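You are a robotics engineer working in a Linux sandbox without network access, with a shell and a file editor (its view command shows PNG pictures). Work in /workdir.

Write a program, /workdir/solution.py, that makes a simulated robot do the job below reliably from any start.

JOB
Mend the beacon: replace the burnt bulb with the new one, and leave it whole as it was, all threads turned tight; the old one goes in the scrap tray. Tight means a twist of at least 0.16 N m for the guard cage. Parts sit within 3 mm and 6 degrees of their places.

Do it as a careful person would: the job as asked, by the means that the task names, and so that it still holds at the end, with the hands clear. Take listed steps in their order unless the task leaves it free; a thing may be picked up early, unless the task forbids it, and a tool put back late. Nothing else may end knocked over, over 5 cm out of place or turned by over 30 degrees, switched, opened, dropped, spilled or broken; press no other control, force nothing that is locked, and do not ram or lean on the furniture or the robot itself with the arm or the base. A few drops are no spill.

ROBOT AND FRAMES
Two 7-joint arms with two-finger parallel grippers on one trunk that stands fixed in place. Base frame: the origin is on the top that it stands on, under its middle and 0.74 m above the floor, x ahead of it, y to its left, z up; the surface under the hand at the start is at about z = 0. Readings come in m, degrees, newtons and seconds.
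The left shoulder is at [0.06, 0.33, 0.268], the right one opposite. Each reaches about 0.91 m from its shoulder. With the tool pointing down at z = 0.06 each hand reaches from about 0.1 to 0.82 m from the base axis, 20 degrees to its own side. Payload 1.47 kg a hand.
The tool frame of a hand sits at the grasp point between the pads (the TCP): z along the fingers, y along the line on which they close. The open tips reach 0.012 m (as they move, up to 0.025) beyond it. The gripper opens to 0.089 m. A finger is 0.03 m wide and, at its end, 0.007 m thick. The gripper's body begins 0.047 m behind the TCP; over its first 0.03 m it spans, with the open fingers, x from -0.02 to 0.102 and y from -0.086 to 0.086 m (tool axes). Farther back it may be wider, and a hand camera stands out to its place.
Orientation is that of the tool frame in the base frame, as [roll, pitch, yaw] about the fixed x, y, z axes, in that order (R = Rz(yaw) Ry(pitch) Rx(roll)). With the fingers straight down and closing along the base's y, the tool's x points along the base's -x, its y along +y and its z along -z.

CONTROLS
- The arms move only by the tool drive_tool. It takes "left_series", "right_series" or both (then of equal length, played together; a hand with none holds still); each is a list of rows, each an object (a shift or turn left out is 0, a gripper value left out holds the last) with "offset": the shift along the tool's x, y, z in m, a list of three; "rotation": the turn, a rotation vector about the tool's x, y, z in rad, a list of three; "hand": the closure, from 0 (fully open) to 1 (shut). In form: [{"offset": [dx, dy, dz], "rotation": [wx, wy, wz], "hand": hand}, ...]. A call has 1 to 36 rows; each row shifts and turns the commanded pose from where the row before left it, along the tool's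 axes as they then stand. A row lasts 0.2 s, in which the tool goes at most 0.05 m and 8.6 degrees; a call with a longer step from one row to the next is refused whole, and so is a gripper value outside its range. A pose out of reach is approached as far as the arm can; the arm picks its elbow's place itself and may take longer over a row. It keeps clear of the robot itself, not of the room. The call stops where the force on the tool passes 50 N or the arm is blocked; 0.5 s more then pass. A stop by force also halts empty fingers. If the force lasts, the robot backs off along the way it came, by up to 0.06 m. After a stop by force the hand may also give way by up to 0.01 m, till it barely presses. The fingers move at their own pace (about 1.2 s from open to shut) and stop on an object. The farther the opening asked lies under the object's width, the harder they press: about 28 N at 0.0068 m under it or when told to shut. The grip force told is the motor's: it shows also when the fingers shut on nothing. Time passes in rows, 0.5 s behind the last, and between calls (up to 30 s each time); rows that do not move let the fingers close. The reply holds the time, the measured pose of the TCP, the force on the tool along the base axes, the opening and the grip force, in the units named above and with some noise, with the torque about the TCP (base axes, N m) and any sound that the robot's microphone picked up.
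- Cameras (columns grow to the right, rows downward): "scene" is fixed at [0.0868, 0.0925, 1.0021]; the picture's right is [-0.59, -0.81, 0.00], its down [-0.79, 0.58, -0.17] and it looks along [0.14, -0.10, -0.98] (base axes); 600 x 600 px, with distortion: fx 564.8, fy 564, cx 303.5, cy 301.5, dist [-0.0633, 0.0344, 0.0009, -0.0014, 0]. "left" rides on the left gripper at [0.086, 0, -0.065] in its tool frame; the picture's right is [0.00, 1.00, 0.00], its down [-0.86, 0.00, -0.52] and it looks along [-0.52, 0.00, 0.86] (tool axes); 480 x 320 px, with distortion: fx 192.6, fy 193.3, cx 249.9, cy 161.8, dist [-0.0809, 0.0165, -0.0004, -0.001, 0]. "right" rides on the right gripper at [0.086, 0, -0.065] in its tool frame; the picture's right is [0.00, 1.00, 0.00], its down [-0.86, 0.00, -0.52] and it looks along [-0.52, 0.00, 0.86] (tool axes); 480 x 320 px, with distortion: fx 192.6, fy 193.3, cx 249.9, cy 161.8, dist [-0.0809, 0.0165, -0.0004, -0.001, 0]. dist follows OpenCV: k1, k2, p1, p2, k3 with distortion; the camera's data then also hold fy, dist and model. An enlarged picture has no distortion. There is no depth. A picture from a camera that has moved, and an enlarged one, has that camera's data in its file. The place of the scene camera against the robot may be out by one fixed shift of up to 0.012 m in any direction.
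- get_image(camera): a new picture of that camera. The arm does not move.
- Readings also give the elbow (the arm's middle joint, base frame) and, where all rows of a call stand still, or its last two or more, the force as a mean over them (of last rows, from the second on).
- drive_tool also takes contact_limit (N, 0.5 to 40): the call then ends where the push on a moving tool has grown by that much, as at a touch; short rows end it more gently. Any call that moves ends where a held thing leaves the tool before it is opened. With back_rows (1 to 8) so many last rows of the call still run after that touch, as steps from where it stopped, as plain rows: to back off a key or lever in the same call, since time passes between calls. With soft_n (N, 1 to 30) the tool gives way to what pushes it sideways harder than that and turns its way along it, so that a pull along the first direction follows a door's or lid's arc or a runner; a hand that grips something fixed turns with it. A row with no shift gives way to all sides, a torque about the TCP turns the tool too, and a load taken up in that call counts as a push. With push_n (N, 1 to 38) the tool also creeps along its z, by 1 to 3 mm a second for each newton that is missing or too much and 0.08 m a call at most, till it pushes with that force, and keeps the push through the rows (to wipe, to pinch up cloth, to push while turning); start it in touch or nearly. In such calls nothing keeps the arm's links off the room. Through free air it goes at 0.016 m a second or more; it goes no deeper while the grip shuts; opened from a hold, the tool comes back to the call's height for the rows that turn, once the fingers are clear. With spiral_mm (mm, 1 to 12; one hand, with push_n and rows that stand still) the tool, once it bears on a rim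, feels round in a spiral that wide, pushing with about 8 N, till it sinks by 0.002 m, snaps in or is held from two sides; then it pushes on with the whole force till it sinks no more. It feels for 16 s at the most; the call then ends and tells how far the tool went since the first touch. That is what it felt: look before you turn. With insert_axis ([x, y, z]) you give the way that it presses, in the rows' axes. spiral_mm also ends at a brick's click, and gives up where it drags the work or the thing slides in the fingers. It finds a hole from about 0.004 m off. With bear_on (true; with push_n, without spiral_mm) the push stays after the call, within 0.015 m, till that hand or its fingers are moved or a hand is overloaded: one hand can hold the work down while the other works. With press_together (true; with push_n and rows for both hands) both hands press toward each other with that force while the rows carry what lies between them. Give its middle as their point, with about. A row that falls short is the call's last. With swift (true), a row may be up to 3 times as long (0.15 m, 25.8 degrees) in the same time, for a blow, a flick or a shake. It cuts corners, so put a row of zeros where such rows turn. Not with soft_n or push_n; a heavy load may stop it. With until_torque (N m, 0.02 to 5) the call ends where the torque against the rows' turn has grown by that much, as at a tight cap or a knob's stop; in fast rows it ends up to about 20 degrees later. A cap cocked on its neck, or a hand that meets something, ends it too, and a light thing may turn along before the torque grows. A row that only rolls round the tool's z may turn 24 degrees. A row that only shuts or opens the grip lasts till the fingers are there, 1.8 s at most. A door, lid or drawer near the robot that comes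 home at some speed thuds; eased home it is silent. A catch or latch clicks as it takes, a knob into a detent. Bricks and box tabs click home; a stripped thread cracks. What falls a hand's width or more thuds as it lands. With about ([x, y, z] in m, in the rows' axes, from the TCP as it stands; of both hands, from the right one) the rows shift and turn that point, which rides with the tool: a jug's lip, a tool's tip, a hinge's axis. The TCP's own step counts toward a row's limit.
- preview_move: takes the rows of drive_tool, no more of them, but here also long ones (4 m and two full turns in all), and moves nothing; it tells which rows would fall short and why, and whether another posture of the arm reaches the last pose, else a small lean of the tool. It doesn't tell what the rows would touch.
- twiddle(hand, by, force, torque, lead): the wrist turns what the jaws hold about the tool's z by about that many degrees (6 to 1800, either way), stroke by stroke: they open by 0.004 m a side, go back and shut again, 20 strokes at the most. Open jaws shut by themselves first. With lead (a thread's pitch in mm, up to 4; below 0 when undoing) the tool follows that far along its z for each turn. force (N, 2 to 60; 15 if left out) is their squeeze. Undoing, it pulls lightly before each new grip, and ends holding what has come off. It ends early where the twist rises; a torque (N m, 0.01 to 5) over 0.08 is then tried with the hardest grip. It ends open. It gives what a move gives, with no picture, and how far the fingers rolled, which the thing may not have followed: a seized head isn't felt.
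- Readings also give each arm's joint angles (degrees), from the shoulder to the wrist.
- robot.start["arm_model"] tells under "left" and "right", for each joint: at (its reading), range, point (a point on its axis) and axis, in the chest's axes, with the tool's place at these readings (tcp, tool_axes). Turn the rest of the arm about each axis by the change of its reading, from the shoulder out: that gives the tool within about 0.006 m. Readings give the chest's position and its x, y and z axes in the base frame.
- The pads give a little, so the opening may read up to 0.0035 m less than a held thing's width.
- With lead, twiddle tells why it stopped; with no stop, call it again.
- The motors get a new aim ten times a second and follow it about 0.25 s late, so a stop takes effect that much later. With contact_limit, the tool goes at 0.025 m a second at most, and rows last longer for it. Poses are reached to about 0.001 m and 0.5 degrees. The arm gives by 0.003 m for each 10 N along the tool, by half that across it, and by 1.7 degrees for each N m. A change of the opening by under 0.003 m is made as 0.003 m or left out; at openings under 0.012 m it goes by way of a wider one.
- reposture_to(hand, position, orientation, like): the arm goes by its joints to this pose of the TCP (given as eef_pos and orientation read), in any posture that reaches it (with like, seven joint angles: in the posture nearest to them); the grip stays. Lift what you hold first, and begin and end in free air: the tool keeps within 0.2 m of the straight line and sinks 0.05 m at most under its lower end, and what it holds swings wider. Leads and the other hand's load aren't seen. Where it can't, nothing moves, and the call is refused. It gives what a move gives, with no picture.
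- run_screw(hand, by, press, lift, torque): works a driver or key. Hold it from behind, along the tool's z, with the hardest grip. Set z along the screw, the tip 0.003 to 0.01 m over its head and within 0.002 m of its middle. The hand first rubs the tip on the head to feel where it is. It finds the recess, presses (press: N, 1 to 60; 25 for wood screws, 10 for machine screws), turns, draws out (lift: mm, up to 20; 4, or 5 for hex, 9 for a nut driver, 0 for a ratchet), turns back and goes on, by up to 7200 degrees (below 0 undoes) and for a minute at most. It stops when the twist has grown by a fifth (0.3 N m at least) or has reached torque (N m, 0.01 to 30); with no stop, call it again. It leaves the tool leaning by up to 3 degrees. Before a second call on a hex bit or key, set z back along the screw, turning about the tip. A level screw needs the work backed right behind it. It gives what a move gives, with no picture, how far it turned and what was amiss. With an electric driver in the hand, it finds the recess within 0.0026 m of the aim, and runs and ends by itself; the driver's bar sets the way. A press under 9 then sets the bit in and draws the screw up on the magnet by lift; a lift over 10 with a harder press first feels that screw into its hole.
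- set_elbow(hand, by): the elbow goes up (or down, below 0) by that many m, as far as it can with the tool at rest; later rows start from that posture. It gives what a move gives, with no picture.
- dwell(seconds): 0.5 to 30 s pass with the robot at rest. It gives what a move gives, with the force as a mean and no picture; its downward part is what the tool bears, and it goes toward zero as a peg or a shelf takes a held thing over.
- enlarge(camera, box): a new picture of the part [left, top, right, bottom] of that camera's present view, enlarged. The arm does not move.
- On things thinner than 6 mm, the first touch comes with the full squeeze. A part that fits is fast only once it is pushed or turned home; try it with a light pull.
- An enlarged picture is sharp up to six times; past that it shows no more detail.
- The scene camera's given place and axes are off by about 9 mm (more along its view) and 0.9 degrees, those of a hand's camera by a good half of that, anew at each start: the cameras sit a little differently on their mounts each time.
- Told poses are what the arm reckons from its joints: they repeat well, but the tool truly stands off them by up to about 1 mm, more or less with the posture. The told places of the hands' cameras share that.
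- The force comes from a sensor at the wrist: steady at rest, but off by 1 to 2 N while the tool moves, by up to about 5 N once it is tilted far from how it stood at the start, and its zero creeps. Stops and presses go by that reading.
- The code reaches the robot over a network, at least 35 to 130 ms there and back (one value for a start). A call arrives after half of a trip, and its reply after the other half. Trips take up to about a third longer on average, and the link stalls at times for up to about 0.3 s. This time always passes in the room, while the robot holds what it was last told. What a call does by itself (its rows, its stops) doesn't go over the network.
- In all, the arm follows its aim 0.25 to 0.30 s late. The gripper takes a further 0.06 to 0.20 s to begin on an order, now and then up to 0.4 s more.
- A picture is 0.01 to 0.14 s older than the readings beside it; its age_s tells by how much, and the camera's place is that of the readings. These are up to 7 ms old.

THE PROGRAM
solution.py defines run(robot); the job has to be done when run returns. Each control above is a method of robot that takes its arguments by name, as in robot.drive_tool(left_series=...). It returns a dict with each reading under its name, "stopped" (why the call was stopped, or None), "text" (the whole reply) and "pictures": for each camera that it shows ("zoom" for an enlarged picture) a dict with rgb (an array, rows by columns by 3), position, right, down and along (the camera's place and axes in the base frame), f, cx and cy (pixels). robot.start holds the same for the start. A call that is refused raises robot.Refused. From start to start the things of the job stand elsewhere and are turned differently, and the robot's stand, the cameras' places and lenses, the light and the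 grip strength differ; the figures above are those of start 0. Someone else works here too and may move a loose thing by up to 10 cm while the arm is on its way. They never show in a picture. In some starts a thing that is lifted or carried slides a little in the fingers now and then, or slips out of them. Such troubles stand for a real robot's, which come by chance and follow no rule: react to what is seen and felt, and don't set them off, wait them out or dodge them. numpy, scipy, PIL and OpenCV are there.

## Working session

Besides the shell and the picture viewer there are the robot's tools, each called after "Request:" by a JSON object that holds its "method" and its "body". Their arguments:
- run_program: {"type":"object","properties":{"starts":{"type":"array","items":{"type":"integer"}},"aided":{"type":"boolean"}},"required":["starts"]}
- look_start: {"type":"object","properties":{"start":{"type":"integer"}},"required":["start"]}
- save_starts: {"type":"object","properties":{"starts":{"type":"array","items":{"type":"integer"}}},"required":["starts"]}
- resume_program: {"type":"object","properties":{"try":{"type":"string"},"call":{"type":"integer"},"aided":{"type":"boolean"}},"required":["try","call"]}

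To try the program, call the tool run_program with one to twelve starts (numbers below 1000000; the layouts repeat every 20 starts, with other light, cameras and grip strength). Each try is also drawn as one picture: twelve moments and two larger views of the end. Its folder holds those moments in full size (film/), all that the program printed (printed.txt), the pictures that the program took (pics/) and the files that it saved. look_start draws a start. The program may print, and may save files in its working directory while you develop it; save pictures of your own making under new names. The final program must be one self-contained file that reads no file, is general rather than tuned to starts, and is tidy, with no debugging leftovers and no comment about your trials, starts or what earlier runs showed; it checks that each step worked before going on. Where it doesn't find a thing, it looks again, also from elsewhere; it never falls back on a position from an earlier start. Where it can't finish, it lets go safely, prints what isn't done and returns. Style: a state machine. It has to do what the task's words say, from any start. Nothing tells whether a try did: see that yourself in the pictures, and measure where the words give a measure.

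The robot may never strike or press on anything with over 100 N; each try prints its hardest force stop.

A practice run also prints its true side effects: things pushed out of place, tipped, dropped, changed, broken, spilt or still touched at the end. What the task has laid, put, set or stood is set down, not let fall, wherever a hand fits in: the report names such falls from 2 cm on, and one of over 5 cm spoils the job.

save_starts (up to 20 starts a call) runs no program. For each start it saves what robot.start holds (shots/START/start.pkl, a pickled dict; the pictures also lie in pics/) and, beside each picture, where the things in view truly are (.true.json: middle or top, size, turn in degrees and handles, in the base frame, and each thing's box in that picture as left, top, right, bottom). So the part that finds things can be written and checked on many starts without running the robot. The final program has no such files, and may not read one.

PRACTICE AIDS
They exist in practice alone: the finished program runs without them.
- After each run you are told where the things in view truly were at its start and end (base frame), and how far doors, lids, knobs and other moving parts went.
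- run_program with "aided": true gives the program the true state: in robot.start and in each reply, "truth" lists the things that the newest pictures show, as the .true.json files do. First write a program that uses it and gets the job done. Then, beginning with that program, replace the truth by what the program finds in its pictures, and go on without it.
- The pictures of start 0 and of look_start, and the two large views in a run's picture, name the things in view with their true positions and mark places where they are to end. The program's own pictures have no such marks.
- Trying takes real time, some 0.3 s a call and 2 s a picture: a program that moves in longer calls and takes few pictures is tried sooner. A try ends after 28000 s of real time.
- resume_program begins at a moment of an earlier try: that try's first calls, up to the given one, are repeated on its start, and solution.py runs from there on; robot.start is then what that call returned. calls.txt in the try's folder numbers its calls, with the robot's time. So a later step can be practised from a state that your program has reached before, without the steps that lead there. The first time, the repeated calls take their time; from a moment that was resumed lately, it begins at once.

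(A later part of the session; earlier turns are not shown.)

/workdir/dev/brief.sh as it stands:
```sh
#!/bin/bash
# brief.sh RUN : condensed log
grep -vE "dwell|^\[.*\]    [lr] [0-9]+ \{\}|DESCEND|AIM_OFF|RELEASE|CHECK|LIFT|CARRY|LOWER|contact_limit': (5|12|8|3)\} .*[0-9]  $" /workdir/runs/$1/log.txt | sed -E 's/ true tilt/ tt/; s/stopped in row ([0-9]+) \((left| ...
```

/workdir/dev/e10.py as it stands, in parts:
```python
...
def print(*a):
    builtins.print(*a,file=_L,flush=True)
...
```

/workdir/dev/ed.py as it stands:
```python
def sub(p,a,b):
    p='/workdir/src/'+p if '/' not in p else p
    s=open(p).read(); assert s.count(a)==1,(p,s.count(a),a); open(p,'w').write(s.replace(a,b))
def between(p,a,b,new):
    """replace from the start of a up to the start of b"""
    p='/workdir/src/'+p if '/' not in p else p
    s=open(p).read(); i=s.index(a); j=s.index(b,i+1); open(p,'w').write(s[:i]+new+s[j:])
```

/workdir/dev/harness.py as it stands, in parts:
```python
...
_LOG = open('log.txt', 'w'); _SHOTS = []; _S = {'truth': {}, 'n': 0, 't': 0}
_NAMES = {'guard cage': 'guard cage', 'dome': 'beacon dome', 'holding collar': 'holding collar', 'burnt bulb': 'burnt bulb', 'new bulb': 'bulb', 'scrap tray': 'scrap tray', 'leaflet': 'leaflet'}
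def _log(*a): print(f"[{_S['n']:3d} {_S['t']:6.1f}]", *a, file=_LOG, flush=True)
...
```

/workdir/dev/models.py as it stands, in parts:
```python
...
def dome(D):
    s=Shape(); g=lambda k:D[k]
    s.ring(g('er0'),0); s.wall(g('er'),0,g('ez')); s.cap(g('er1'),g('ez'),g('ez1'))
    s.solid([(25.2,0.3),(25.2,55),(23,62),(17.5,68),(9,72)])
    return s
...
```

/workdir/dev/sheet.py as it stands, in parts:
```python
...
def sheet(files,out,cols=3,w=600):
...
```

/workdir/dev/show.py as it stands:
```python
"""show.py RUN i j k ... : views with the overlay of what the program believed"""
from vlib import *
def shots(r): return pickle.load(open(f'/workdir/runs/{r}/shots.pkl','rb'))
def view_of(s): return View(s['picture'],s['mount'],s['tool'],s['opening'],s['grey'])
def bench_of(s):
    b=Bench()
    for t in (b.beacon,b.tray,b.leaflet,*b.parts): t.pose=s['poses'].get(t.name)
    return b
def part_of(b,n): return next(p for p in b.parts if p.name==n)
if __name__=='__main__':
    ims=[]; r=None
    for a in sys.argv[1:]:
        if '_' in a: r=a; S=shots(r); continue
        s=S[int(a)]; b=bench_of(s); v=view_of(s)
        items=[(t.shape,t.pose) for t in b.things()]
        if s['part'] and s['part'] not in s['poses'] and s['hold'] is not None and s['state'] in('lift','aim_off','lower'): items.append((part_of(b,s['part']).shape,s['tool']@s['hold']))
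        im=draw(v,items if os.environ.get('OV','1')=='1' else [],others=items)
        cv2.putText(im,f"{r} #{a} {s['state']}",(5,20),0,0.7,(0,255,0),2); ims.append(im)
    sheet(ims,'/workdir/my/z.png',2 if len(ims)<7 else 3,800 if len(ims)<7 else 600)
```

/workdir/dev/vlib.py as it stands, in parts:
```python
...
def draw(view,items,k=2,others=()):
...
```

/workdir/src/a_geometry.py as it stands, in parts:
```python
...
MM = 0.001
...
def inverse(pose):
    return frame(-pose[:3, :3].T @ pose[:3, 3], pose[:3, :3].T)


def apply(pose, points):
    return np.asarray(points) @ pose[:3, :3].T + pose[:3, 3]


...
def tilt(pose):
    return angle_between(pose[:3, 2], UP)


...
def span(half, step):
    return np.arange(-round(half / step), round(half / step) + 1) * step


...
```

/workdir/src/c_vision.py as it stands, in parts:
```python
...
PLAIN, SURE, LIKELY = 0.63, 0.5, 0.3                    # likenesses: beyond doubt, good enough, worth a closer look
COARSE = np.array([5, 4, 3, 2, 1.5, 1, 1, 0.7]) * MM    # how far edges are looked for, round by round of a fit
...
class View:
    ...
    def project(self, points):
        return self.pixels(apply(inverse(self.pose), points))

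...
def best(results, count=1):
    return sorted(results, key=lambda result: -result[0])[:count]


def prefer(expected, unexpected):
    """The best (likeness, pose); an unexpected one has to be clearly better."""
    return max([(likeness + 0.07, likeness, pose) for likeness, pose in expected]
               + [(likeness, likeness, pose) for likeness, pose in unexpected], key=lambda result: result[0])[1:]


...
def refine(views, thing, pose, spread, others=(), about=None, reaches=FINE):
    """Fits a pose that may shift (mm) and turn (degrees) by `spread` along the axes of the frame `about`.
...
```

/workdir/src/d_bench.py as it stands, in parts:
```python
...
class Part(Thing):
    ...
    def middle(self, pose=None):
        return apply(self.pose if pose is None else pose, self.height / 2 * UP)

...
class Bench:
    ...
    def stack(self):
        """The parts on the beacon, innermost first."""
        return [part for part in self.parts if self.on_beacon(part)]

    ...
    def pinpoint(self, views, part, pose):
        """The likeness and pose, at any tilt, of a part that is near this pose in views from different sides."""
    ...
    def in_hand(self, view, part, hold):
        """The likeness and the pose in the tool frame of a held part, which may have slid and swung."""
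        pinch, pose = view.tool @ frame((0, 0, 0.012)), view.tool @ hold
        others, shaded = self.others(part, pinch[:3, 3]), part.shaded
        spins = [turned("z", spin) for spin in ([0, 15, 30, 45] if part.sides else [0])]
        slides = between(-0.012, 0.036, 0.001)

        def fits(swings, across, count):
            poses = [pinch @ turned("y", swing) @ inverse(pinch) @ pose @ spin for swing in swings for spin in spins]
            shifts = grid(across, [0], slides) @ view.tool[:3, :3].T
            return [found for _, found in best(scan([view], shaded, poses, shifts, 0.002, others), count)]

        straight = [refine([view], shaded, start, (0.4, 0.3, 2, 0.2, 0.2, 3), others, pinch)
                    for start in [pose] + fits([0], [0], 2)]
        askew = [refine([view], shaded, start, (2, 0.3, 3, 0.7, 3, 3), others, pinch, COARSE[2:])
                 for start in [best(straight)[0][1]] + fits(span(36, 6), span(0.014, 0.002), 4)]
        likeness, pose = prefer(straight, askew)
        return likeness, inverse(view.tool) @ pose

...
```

View /workdir/my/z.png

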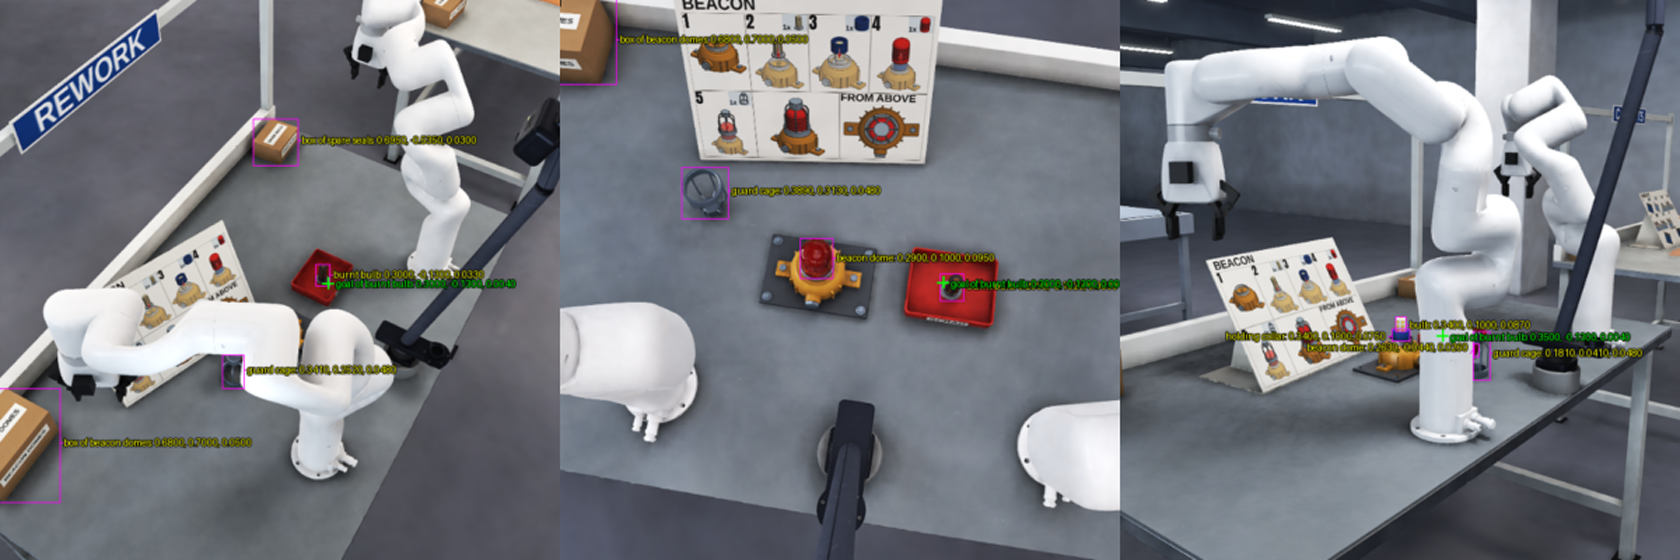

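```bash
cd /workdir/dev && python3 show.py 027_start54 47 63 64 027_start58 17 20 21; dev_=1; ./brief.sh 027_start59 175 | grep -v preview: | sed -n '/APPROACH dome SOCKET/,/DROP dome (478/p' | cut -c1-175 | head -40
```

```text
[203  408.7] APPROACH dome SOCKET left elbow (62.8 386.0 559.9)
[208  415.1]   confirm #42 0.1s dome 0.52 (507.0 42.2 24.1) tilt 88.0 yaw 161 ERR (1.0 0.2 -1.9) tt 90 yaw -109.0
[212  419.1]    l 16 {'cl': 5} p=(442.2 63.4 92.0) F=[0.7, 0.9, 0.6] Tz=-0.11 w=0.0731 j7=143.0 e=0.55 STOP2 o 
[214  421.3] WITHDRAW dome SOCKET left elbow (125.2 283.0 555.1)
[215  423.7] SEARCH dome SOCKET left elbow (50.1 347.8 565.0)
[218  429.3]   candidates #43 0.2s dome [0] 0.31 (497.2 45.7 37.5) tilt 0.0 yaw 0 ERR (-8.8 3.7 11.5) tt 90 yaw -109.0 | 0.16 (535.0 34.8 37.5) tilt 0.6 yaw 0 ERR (29.0 -7.2 1
[219  429.3]   confirm #44 0.0s dome 0.23 (496.2 45.8 37.5) tilt 0.0 yaw -0 ERR (-9.8 3.8 11.5) tt 90 yaw -109.0
[220  429.3]   confirm #45 0.1s dome 0.24 (516.6 40.2 37.5) tilt 0.5 yaw 0 ERR (10.6 -1.8 11.5) tt 90 yaw -109.0
[221  429.3]   confirm #46 0.0s dome 0.13 (535.4 34.3 37.5) tilt 0.9 yaw -0 ERR (29.4 -7.7 11.5) tt 90 yaw -109.0
[221  429.3]   candidates #46 2.3s dome [90] 0.50 (505.8 44.7 25.9) tilt 90.4 yaw -19 ERR (-0.2 2.7 -0.1) tt 90 yaw -109.0 | 0.18 (539.7 33.0 25.9) tilt 90.3 yaw -16 ERR (33.7
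[222  429.3]   confirm #47 0.1s dome 0.42 (505.9 43.2 25.7) tilt 92.0 yaw -20 ERR (-0.1 1.2 -0.3) tt 90 yaw -109.0
[229  442.2]   pinpoint #49 14.7s dome 0.60 (505.0 43.3 24.5) tilt 87.9 yaw 161 ERR (-1.0 1.3 -1.5) tt 90 yaw -109.0
[229  442.2] APPROACH dome SOCKET left elbow (236.0 343.1 507.8)
[233  461.4]   confirm #50 0.1s dome 0.51 (506.1 43.0 24.1) tilt 88.1 yaw 160 ERR (0.1 1.0 -1.9) tt 90 yaw -109.0
[237  465.3]    l 16 {'cl': 5} p=(440.6 66.6 92.0) F=[0.2, 0.5, 0.8] Tz=-0.06 w=0.0731 j7=71.1 e=0.50 STOP2 o 
[239  467.5] WITHDRAW dome SOCKET left elbow (42.0 139.0 496.0)
[240  469.9] SEARCH dome SOCKET left elbow (-19.9 239.9 539.8)
[244  475.1]   candidates #51 0.2s dome [0] 0.47 (536.8 34.0 37.5) tilt 1.7 yaw -0 ERR (30.8 -8.0 11.5) tt 90 yaw -109.0 | 0.33 (499.2 44.7 37.5) tilt 0.1 yaw 0 ERR (-6.8 2.7 
[245  475.1]   confirm #52 0.0s dome 0.40 (514.6 40.8 37.5) tilt 2.6 yaw -0 ERR (8.6 -1.2 11.5) tt 90 yaw -109.0
[251  483.6]   pinpoint #54 13.4s dome 0.58 (507.0 42.8 24.3) tilt 86.3 yaw 166 ERR (1.0 0.8 -1.7) tt 90 yaw -109.0
[251  483.6] APPROACH dome SOCKET left elbow (263.9 152.0 392.9)
[254  499.4]   confirm #55 0.1s dome 0.71 (508.0 41.9 24.1) tilt 86.0 yaw 165 ERR (2.0 -0.1 -1.9) tt 90 yaw -109.0
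[258  504.9]   between_jaws #56 0.0s dome 0.68 (508.4 41.8 24.8) tilt 88.7 yaw 174 ERR (2.4 -0.2 -1.2) tt 90 yaw -109.0
[261  509.0]   in_hand #57 0.3s dome 0.69 hold (-44.2 -0.4 8.3) swing 91.6 | (508.1 41.5 55.0) tilt 87.9 yaw 169 ERR (1.1 -0.5 0.0) tt 90 yaw -109.0
[266  515.9]   in_hand #58 0.3s dome 0.64 hold (-44.4 -0.5 8.4) swing 91.7 | (481.0 -20.1 135.8) tilt 91.3 yaw -110 ERR (1.0 -1.1 -0.2) tt 94 yaw 178.0
[271  532.3]    l 24 {'cl': 3} p=(479.0 -14.3 36.5) F=[-0.1, 0.1, 0.9] Tz=0.0 w=0.0504 j7=-64.7 e=0.36 STOP20  
[274  536.0]   confirm #59 0.1s dome 0.49 (479.0 -20.4 25.6) tilt 88.9 yaw 123 ERR (1.0 0.6 -0.4) tt 90 yaw -180.0
[274  536.0] SEARCH dome TABLE left elbow (252.0 135.2 386.0)
[279  543.8]   candidates #60 0.3s dome [0] 0.40 (386.1 -155.4 37.5) tilt 0.6 yaw 0 ERR (-91.9 -134.4 11.5) tt 90 yaw -180.0 | 0.39 (479.4 -12.0 37.5) tilt 0.0 yaw 0 ERR (1.4 
[280  543.8]   confirm #61 0.1s dome 0.25 (387.5 -153.3 37.5) tilt 1.1 yaw 0 ERR (-90.5 -132.3 11.5) tt 90 yaw -180.0
[281  543.8]   confirm #62 0.0s dome 0.31 (478.3 -13.0 37.5) tilt 0.0 yaw -0 ERR (0.3 8.0 11.5) tt 90 yaw -180.0
[287  552.7]   pinpoint #64 15.1s dome 0.59 (479.0 -20.0 24.8) tilt 87.6 yaw 90 ERR (1.0 1.0 -1.2) tt 90 yaw -180.0
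[287  552.7] APPROACH dome SOCKET left elbow (243.0 130.2 390.0)
[290  572.5]   confirm #65 0.1s dome 0.92 (478.5 -22.9 24.9) tilt 88.2 yaw 90 ERR (0.5 -1.9 -1.1) tt 90 yaw -180.0
[294  577.9]   between_jaws #66 0.0s dome 0.69 (478.6 -22.2 25.0) tilt 87.9 yaw 89 ERR (0.6 -1.2 -1.0) tt 90 yaw -180.0
[297  581.5]   in_hand #67 0.4s dome 0.76 hold (-28.5 0.1 47.3) swing 41.9 | (479.0 -19.9 49.1) tilt 70.0 yaw 91 ERR (1.0 1.1 -5.9) tt 90 yaw 180.0
[307  587.1] DROP dome (478.6 -19.1 147.1) tilt 70.2 yaw 91 ERR (0.6 1.9 92.1) tt 90 yaw 180.0
[336  640.4] APPROACH dome SOCKET left elbow (280.9 142.0 332.2)
[339  645.0]   confirm #78 0.1s dome 0.90 (491.3 -30.2 24.8) tilt 88.9 yaw 97 ERR (1.3 -1.2 -1.2) tt 90 yaw -173.0
[343  650.7]   between_jaws #79 0.0s dome 0.77 (491.5 -29.8 25.2) tilt 89.0 yaw 99 ERR (1.5 -0.8 -0.8) tt 90 yaw -173.0
```

View /workdir/my/z.png

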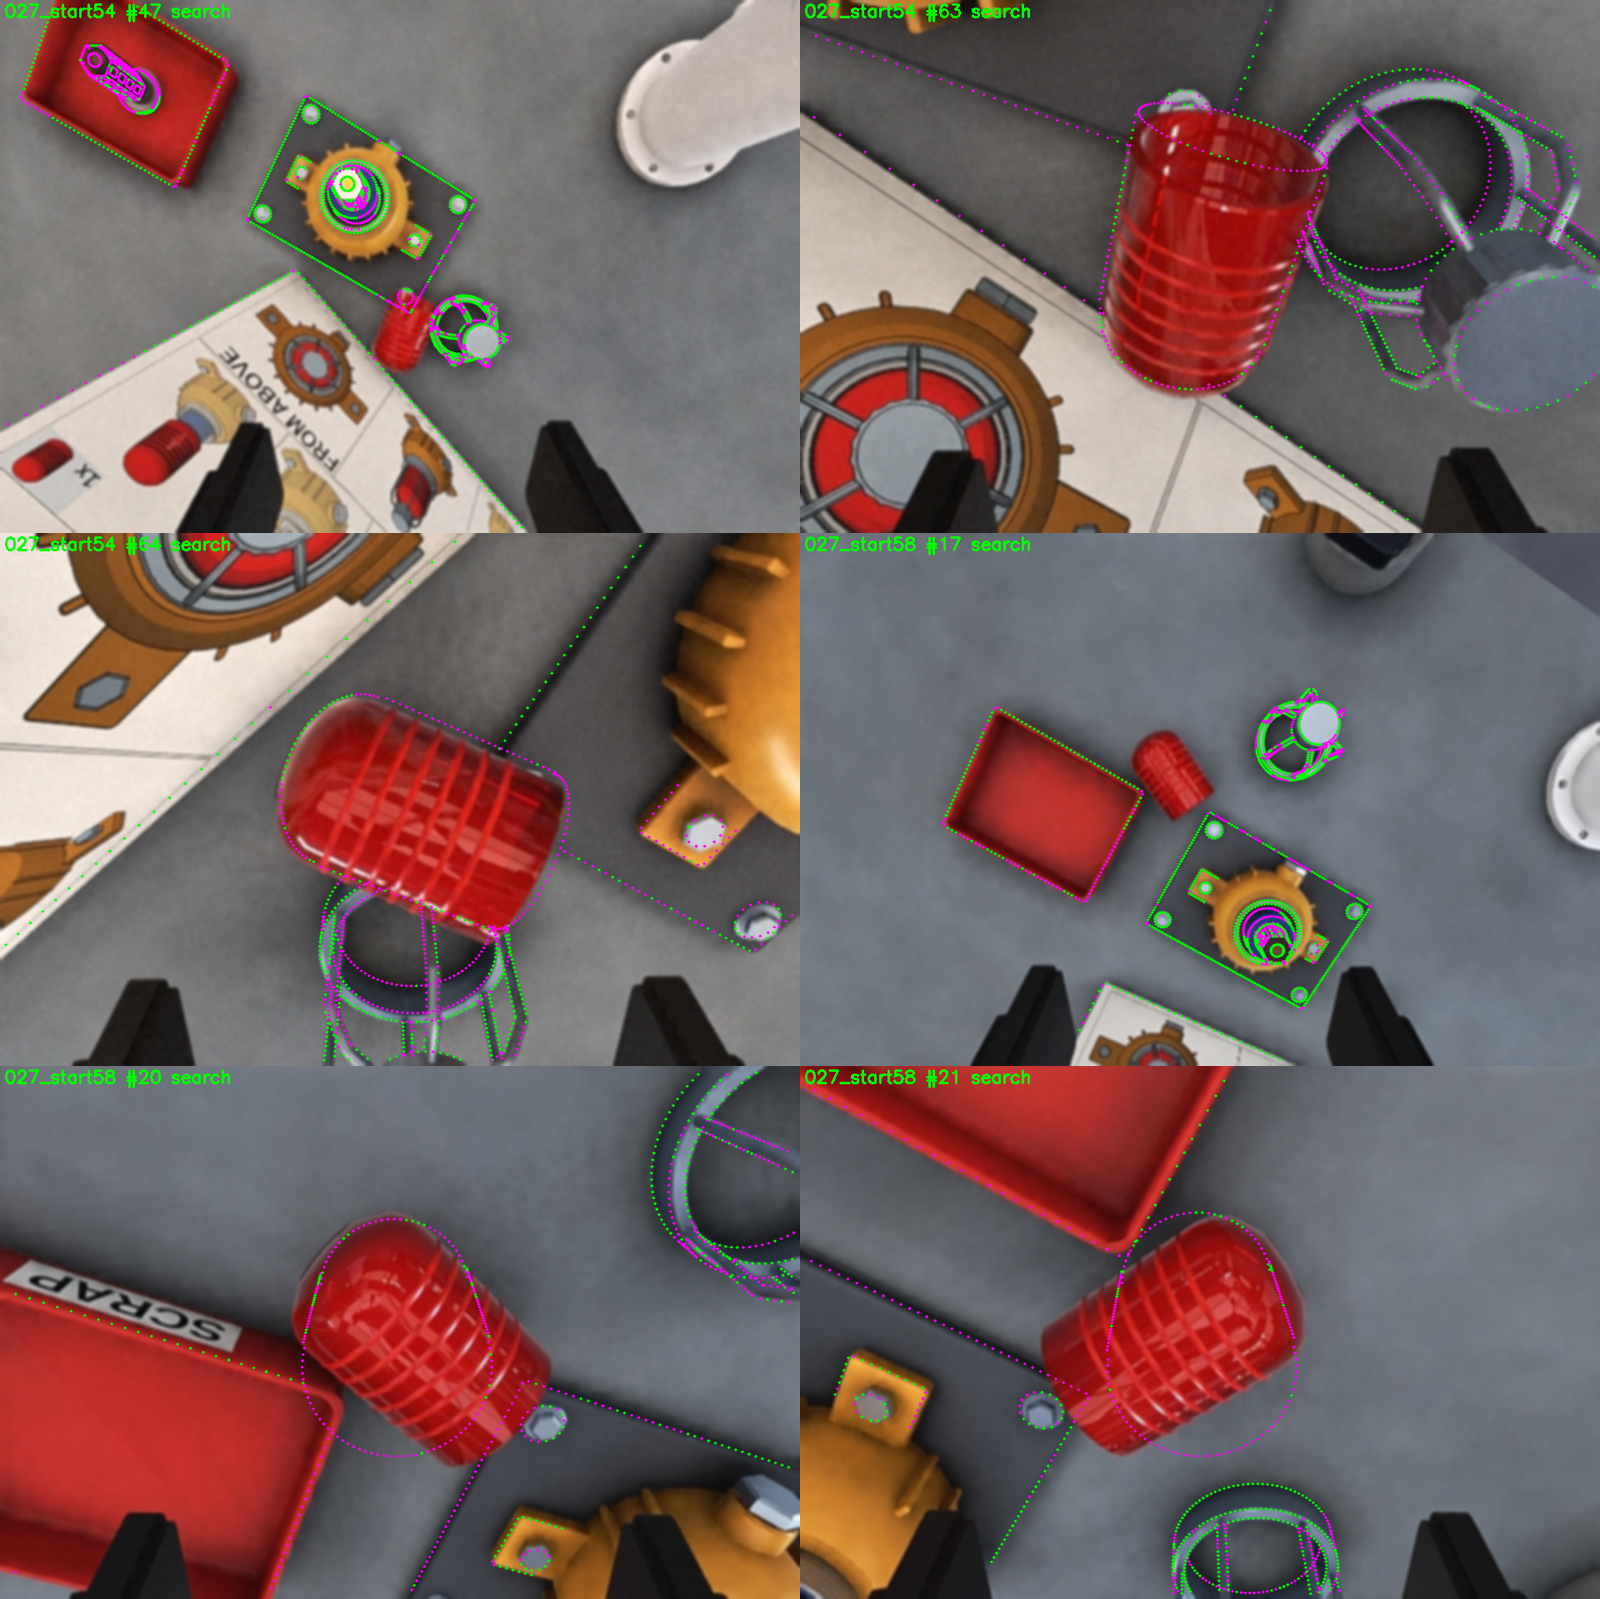

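```bash
cd /workdir/dev && python3 show.py 027_start59 65 66 67 027_start55 60 61 62; ./brief.sh 027_start55 175 | grep -v preview: | sed -n '/SEARCH dome SOCKET/,$p' | cut -c1-165 | head -42
```

```text
[226  421.0] SEARCH dome SOCKET left elbow (54.1 315.1 565.1)
[229  424.6]   candidates #47 0.4s dome [0] 
[229  424.6]   candidates #47 2.0s dome [90] 0.34 (327.4 -166.3 26.0) tilt 90.0 yaw 0 ERR (241.4 -143.3 1.0) tt 90 yaw -50.0
[230  424.6]   confirm #48 0.1s dome 0.27 (323.6 -172.1 26.0) tilt 90.0 yaw -180 ERR (237.6 -149.1 1.0) tt 90 yaw -50.0
[233  429.9]   candidates #49 0.7s dome [0] 0.97 (86.5 -20.0 37.5) tilt 1.6 yaw 0 ERR (0.5 3.0 12.5) tt 90 yaw -50.0 | 0.53 (332.4 -222.1 37.5) tilt 0.5 yaw 0 ERR (2
[234  429.9]   confirm #50 0.1s dome 0.47 (88.0 -19.1 37.5) tilt 3.0 yaw -0 ERR (2.0 3.9 12.5) tt 90 yaw -50.0
[241  440.8]   pinpoint #52 14.5s dome 0.57 (85.9 -21.3 23.8) tilt 88.1 yaw 42 ERR (-0.1 1.7 -1.2) tt 90 yaw -50.0
[241  440.8] APPROACH dome SOCKET left elbow (-59.0 346.0 541.0)
[244  459.7]   confirm #53 0.1s dome 0.67 (85.7 -22.2 23.2) tilt 89.6 yaw 47 ERR (-0.3 -0.2 -1.8) tt 90 yaw -50.0
[248  465.0]   between_jaws #54 0.0s dome 0.70 (86.2 -22.0 23.4) tilt 88.6 yaw 41 ERR (0.2 -0.0 -1.6) tt 90 yaw -50.0
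[251  468.5]   in_hand #55 0.4s dome 0.70 hold (45.7 -0.1 22.2) swing 74.9 | (86.2 -21.7 54.1) tilt 89.5 yaw 36 ERR (0.2 0.3 -0.9) tt 90 yaw -49.0
[254  478.0]   in_hand #56 0.4s dome 0.81 hold (45.9 -0.2 21.5) swing 74.9 | (180.3 -61.0 136.3) tilt 89.9 yaw 160 ERR (-0.7 -1.0 -0.7) tt 90 yaw 117.0
[258  493.2]    l 24 {'cl': 3} p=(169.5 -64.8 33.8) F=[0.3, 0.5, 0.9] Tz=0.01 w=0.0505 j7=85.1 e=0.48 STOP19  
[261  496.8]   confirm #57 0.2s dome 0.63 (182.7 -61.0 24.2) tilt 90.8 yaw 34 ERR (-0.3 -1.0 -1.8) tt 90 yaw 120.0
[261  496.8] APPROACH dome SOCKET left elbow (-100.1 231.9 499.0)
[270  505.0]   confirm #58 0.1s dome 0.82 (184.2 -59.9 24.8) tilt 91.2 yaw 32 ERR (1.2 0.1 -1.2) tt 90 yaw 120.0
[274  510.2]   between_jaws #59 0.0s dome 0.61 (183.5 -60.0 24.9) tilt 91.1 yaw 33 ERR (0.5 0.0 -1.1) tt 90 yaw 120.0
[277  514.3]   in_hand #60 0.3s dome 0.91 hold (-42.0 0.2 33.4) swing 60.0 | (183.3 -60.4 56.3) tilt 91.5 yaw 23 ERR (0.3 0.6 1.3) tt 90 yaw 118.0
[287  522.7]   in_hand #61 0.5s dome 0.86 hold (-25.0 0.2 50.1) swing 35.9 | (340.5 192.4 149.6) tilt 24.1 yaw -90 ERR (-0.5 -7.6 2.6) tt 1 yaw -101.0
[290  526.8]   in_hand #62 0.4s dome 0.87 hold (-25.0 0.5 50.2) swing 35.9 | (340.2 199.2 147.6) tilt 0.5 yaw -89 ERR (-0.8 -7.8 -1.4) tt 23 yaw -102.0
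[295  541.9]    l 24 {'cl': 3} p=(340.7 209.7 60.3) F=[0.8, 0.3, 1.1] Tz=-0.02 w=0.05 j7=-48.3 e=0.32 STOP14  
[298  545.5]   confirm #63 0.0s dome 0.34 (340.9 224.3 42.3) tilt 0.0 yaw -90 ERR (-0.1 0.3 5.3) tt 0 yaw -100.0
[298  545.5] SEARCH dome TABLE left elbow (-23.0 612.0 312.0)
[301  551.0]   candidates #64 0.2s dome [0] 1.00 (341.1 224.6 37.1) tilt 0.7 yaw 0 ERR (0.1 0.6 0.1) tt 0 yaw -100.0 | 1.00 (341.1 224.6 37.1) tilt 0.7 yaw 0 ERR (0.
[302  551.0]   confirm #65 0.1s dome 0.93 (341.3 224.8 36.6) tilt 0.7 yaw -0 ERR (0.3 0.8 -0.4) tt 0 yaw -100.0
[302  551.0] APPROACH dome SOCKET left elbow (237.0 505.0 431.0)
[305  554.8]   confirm #66 0.1s dome 0.90 (341.2 223.8 38.0) tilt 0.3 yaw -0 ERR (0.2 -0.2 1.0) tt 0 yaw -100.0
[309  560.0]   between_jaws #67 0.0s dome 0.80 (340.9 223.7 37.2) tilt 0.7 yaw -0 ERR (-0.1 -0.3 0.2) tt 0 yaw -100.0
[312  563.7]   in_hand #68 0.3s dome 0.73 hold (-0.5 -0.3 52.3) swing 0.3 | (341.0 224.2 67.7) tilt 0.1 yaw 0 ERR (-0.0 0.2 -0.3) tt 0 yaw -100.0
[315  569.4]   in_hand #69 0.5s dome 0.79 hold (-0.6 -0.3 52.3) swing 0.3 | (341.2 -0.2 183.9) tilt 0.4 yaw -30 ERR (0.2 -0.2 -0.1) tt 1 yaw -130.0
[315  569.4]   sight_beacon #69 0.1s (340.0 -0.2 0.0) tilt 0.0 yaw -90
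[318  582.3]    l 24 {'cl': 3} p=(339.4 0.7 110.0) F=[0.6, 0.5, 0.9] Tz=0.02 w=0.0508 j7=-104.4 e=0.40 STOP19  
[321  585.9]   confirm #70 0.2s dome 0.88 (340.4 0.2 95.6) tilt 1.0 yaw -30 ERR (0.4 -0.8 0.6) tt 0 yaw -130.0
[321  585.9] APPROACH guard cage SOCKET left elbow (297.9 424.0 421.1)
[325  590.5]   confirm #71 0.4s guard cage 0.69 (180.5 60.0 48.1) tilt 0.3 yaw -149 ERR (0.5 0.0 0.1) tt 0 yaw -89.0
[329  596.2]   between_jaws #72 0.0s guard cage 0.72 (180.4 59.8 48.3) tilt 0.3 yaw -149 ERR (0.4 -0.2 0.3) tt 0 yaw -89.0
[332  600.5]   in_hand #73 1.2s guard cage 0.75 hold (0.2 0.0 106.0) swing 0.1 | (180.1 59.8 78.1) tilt 0.1 yaw -149 ERR (0.1 -0.2 0.1) tt 0 yaw -89.0
[335  606.5]   in_hand #74 2.3s guard cage 0.72 hold (0.2 0.0 106.1) swing 0.2 | (340.2 -0.7 211.0) tilt 0.2 yaw -150 ERR (0.2 0.3 -0.0) tt 0 yaw -90.0
[335  606.5]   sight_beacon #74 0.1s (340.5 0.2 0.0) tilt 0.0 yaw -90
[338  622.1]    l 24 {'cl': 3} p=(340.5 0.1 170.1) F=[0.2, -0.9, 0.2] Tz=0.03 w=0.032 j7=-87.9 e=0.43 STOP19  
[341  625.7]   confirm #75 1.6s guard cage 0.64 (340.5 0.1 112.2) tilt 0.3 yaw -150 ERR (0.5 0.1 0.2) tt 0 yaw -90.0
[341  625.7] APPROACH guard cage TIGHTEN left elbow (278.9 420.1 449.0)
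```

View /workdir/my/z.png

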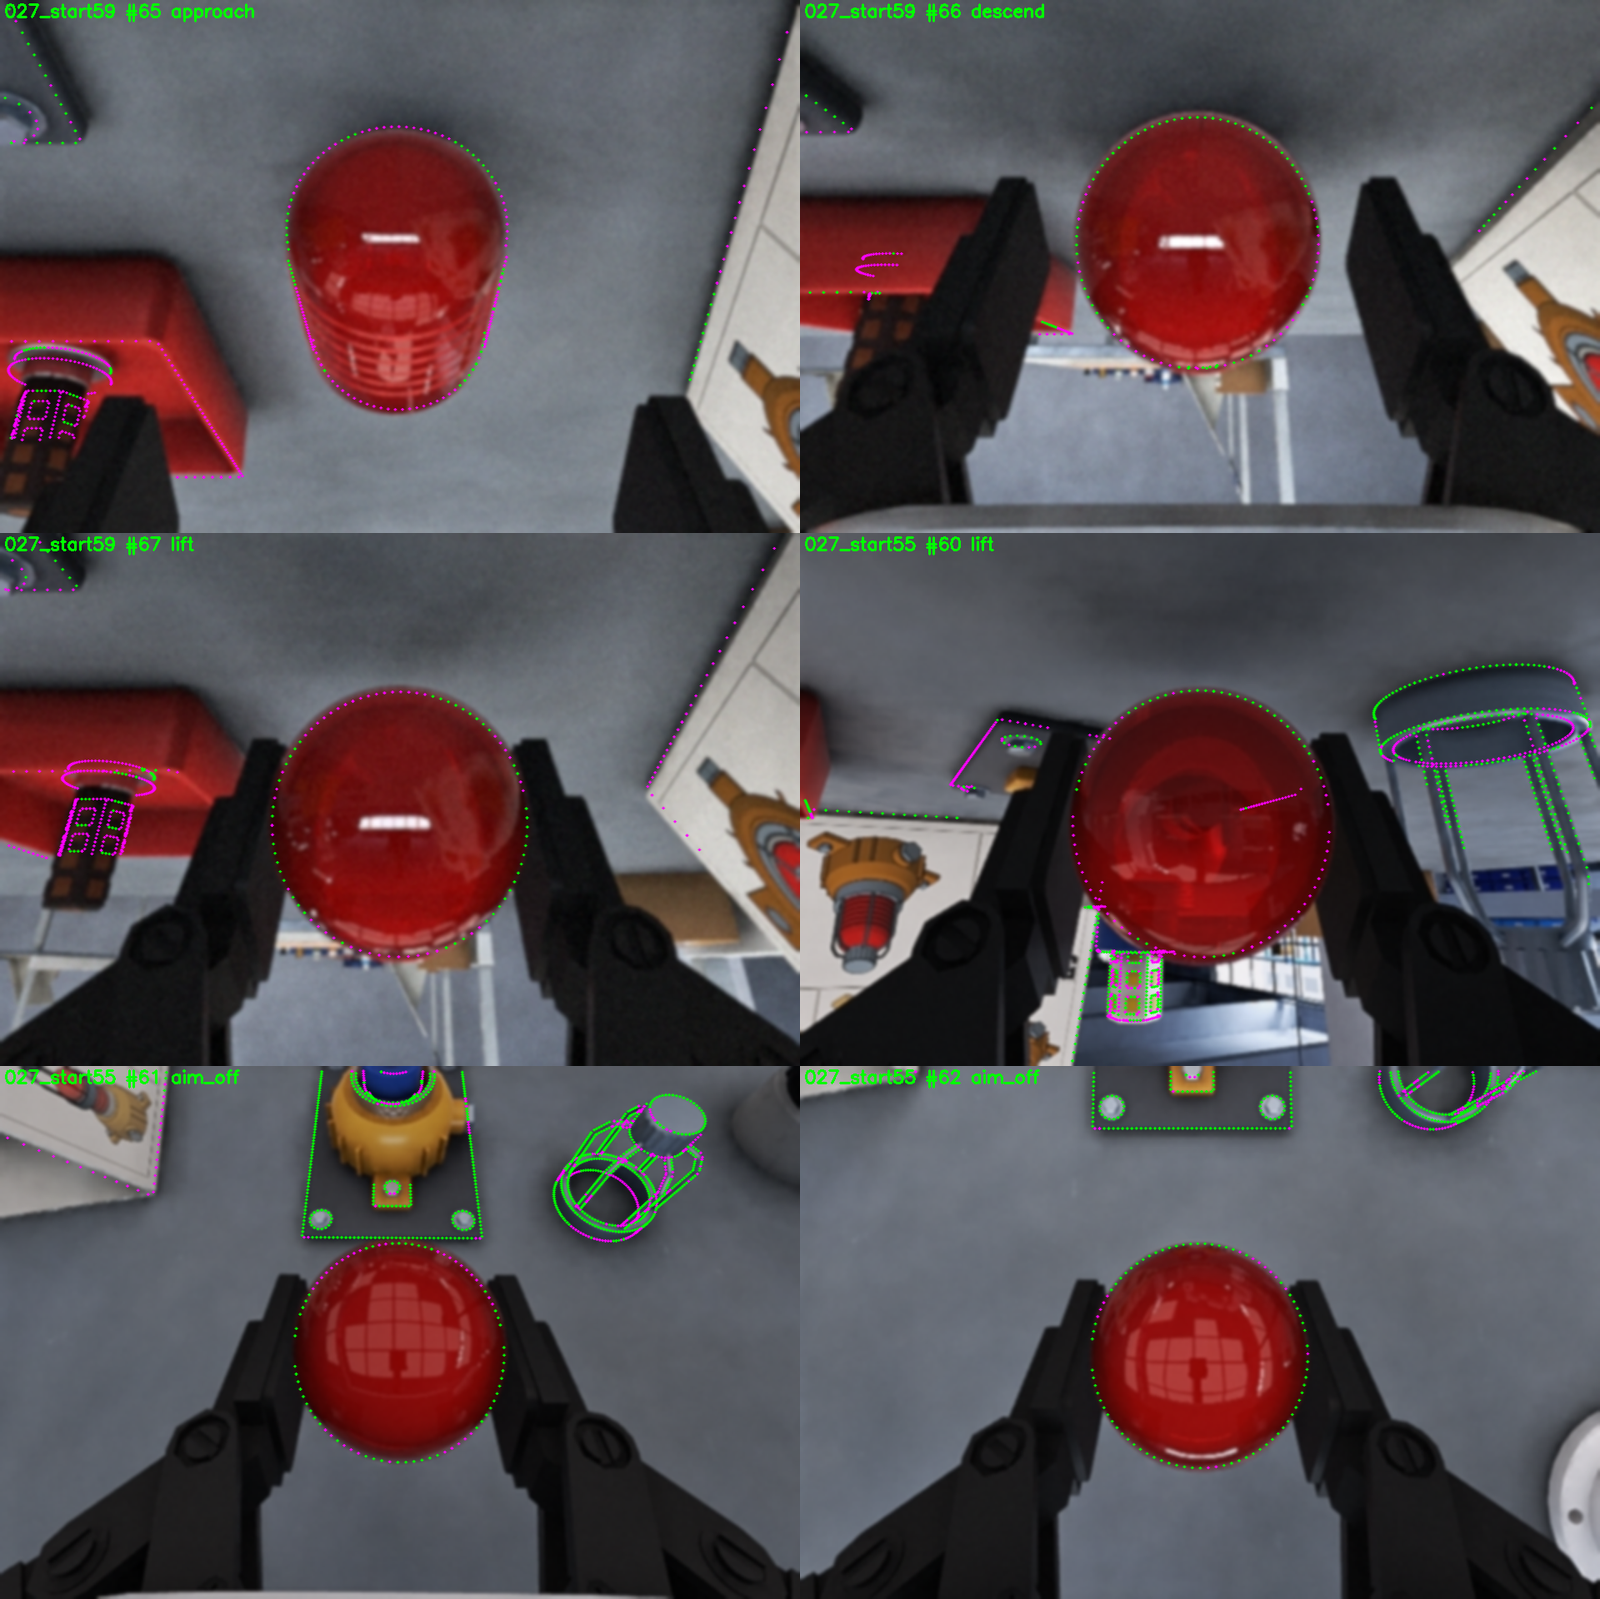

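```bash
cd /workdir/dev && python3 - <<'E'
from ed import *
between('d_bench.py','''        straight = [refine([view], shaded, start, (0.4''','''        return likeness, inverse(view.tool) @ pose''','''        def swung(start):
            return refine([view], shaded, start, (2, 0.3, 3, 0.7, 3, 3), others, pinch, COARSE[2:])

        straight = [refine([view], shaded, start, (0.4, 0.3, 2, 0.2, 0.2, 3), others, pinch)
                    for start in [pose] + fits([0], [0], 2)]
        askew = [swung(best(straight)[0][1])]
        if best(straight + askew)[0][0] < PLAIN:
            askew += [swung(start) for start in fits(span(36, 6), span(0.014, 0.002), 4)]
        likeness, pose = prefer(straight, askew)
''')
E
cat > t6.py <<'E'
from show import *
for r,k in (('027_start59',67),('027_start55',61),('027_start55',60),('020_start14',105),('020_start14',106),('020_start14',82),('020_start14',101)):
    s=shots(r)[k]; b=bench_of(s); v=view_of(s); t0=time.time(); p=part_of(b,s['part'])
    q,H=b.in_hand(v,p,s['hold']); P=v.tool@H
    t=s['truth']['beacon dome']; print(r,k,'%.2f'%q,1000*(p.middle(P)-t['centre']),'%.1f'%tilt(P),t['tilt'],'%.1fs'%(time.time()-t0))
# lying views: profile of the outline
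ims=[]
for r,k in (('027_start54',63),('027_start54',64),('027_start58',20),('027_start58',21)):
    s=shots(r)[k]; print(s['truth']['beacon dome'])
S=shots('027_start58'); b=bench_of(S[20]); V=[view_of(S[k]) for k in (20,21)]; q,P=b.pinpoint(V,b.dome,b.dome.pose); print(q)
for v in V:
    # unrolled picture: silhouette plane through the axis
    eye=apply(inverse(P),v.pose[:3,3]); a=np.arctan2(eye[1],eye[0]); 
    Z=np.arange(-5,82,0.125)*MM; A=np.linspace(-1.75,1.75,500)
    pts=np.stack([0.0255*np.cos(a+A)[:,None]+0*Z,0.0255*np.sin(a+A)[:,None]+0*Z,Z+0*A[:,None]],-1)
    px=v.project(apply(P,pts)).astype(np.float32); im=cv2.remap(v.rgb,px[...,0],px[...,1],cv2.INTER_CUBIC); im=np.clip(im*1.3,0,255).astype(np.uint8)
    for z in range(0,80,10): cv2.line(im,((z+5)*8,0),((z+5)*8,30),(0,255,0)); cv2.putText(im,str(z),((z+5)*8,45),0,0.5,(0,255,0))
    prof=im[170:330,:,1].astype(float).mean(0); d=prof-cv2.GaussianBlur(prof[None],(0,0),15)[0]; print([round(Z[i]*1000,1) for i in range(1,len(d)-1) if d[i]>d[i-1] and d[i]>=d[i+1] and d[i]>5])
    ims+= [im,draw(v,[(b.dome.shape,P)])]
sheet(ims,'/workdir/my/z.png',2,800)
E
python3 t6.py
```

```text
027_start59 67 0.73 [ 1.06  0.51 -0.31] 88.2 90 0.1s
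027_start55 61 0.84 [-0.47 -0.51  0.93] 0.3 1 0.1s
027_start55 60 0.91 [0.31 0.65 1.32] 91.5 90 0.1s
020_start14 105 0.65 [-3.51  0.54  0.68] 30.7 9 0.9s
020_start14 106 0.80 [-0.42 -0.4   0.6 ] 35.5 29 0.9s
020_start14 82 0.54 [ 0.74 -0.66 -0.09] 2.6 0 0.9s
020_start14 101 0.53 [ 1.4  -0.41  0.02] 3.4 2 0.9s
{'name': 'beacon dome', 'centre': [0.377, 0.199, 0.03], 'size': [0.051, 0.051, 0.074], 'yaw': -70.0, 'tilt': 101, 'foot_top_z': [-0.013, 0.072]}
{'name': 'beacon dome', 'centre': [0.377, 0.199, 0.03], 'size': [0.051, 0.051, 0.074], 'yaw': -70.0, 'tilt': 101, 'foot_top_z': [-0.013, 0.072]}
{'name': 'beacon dome', 'centre': [0.263, -0.044, 0.026], 'size': [0.051, 0.051, 0.074], 'yaw': -25.0, 'tilt': 90, 'foot_top_z': [-0.009, 0.06]}
{'name': 'beacon dome', 'centre': [0.263, -0.044, 0.026], 'size': [0.051, 0.051, 0.074], 'yaw': -25.0, 'tilt': 90, 'foot_top_z': [-0.009, 0.06]}
0.6993006993006994
[np.float64(-1.0), np.float64(15.8), np.float64(22.8), np.float64(29.9), np.float64(37.0), np.float64(44.0), np.float64(51.1), np.float64(61.4), np.float64(76.9), np.float64(79.1)]
[np.float64(-1.1), np.float64(16.2), np.float64(23.4), np.float64(30.5), np.float64(38.1), np.float64(45.2), np.float64(60.9), np.float64(75.6)]
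```

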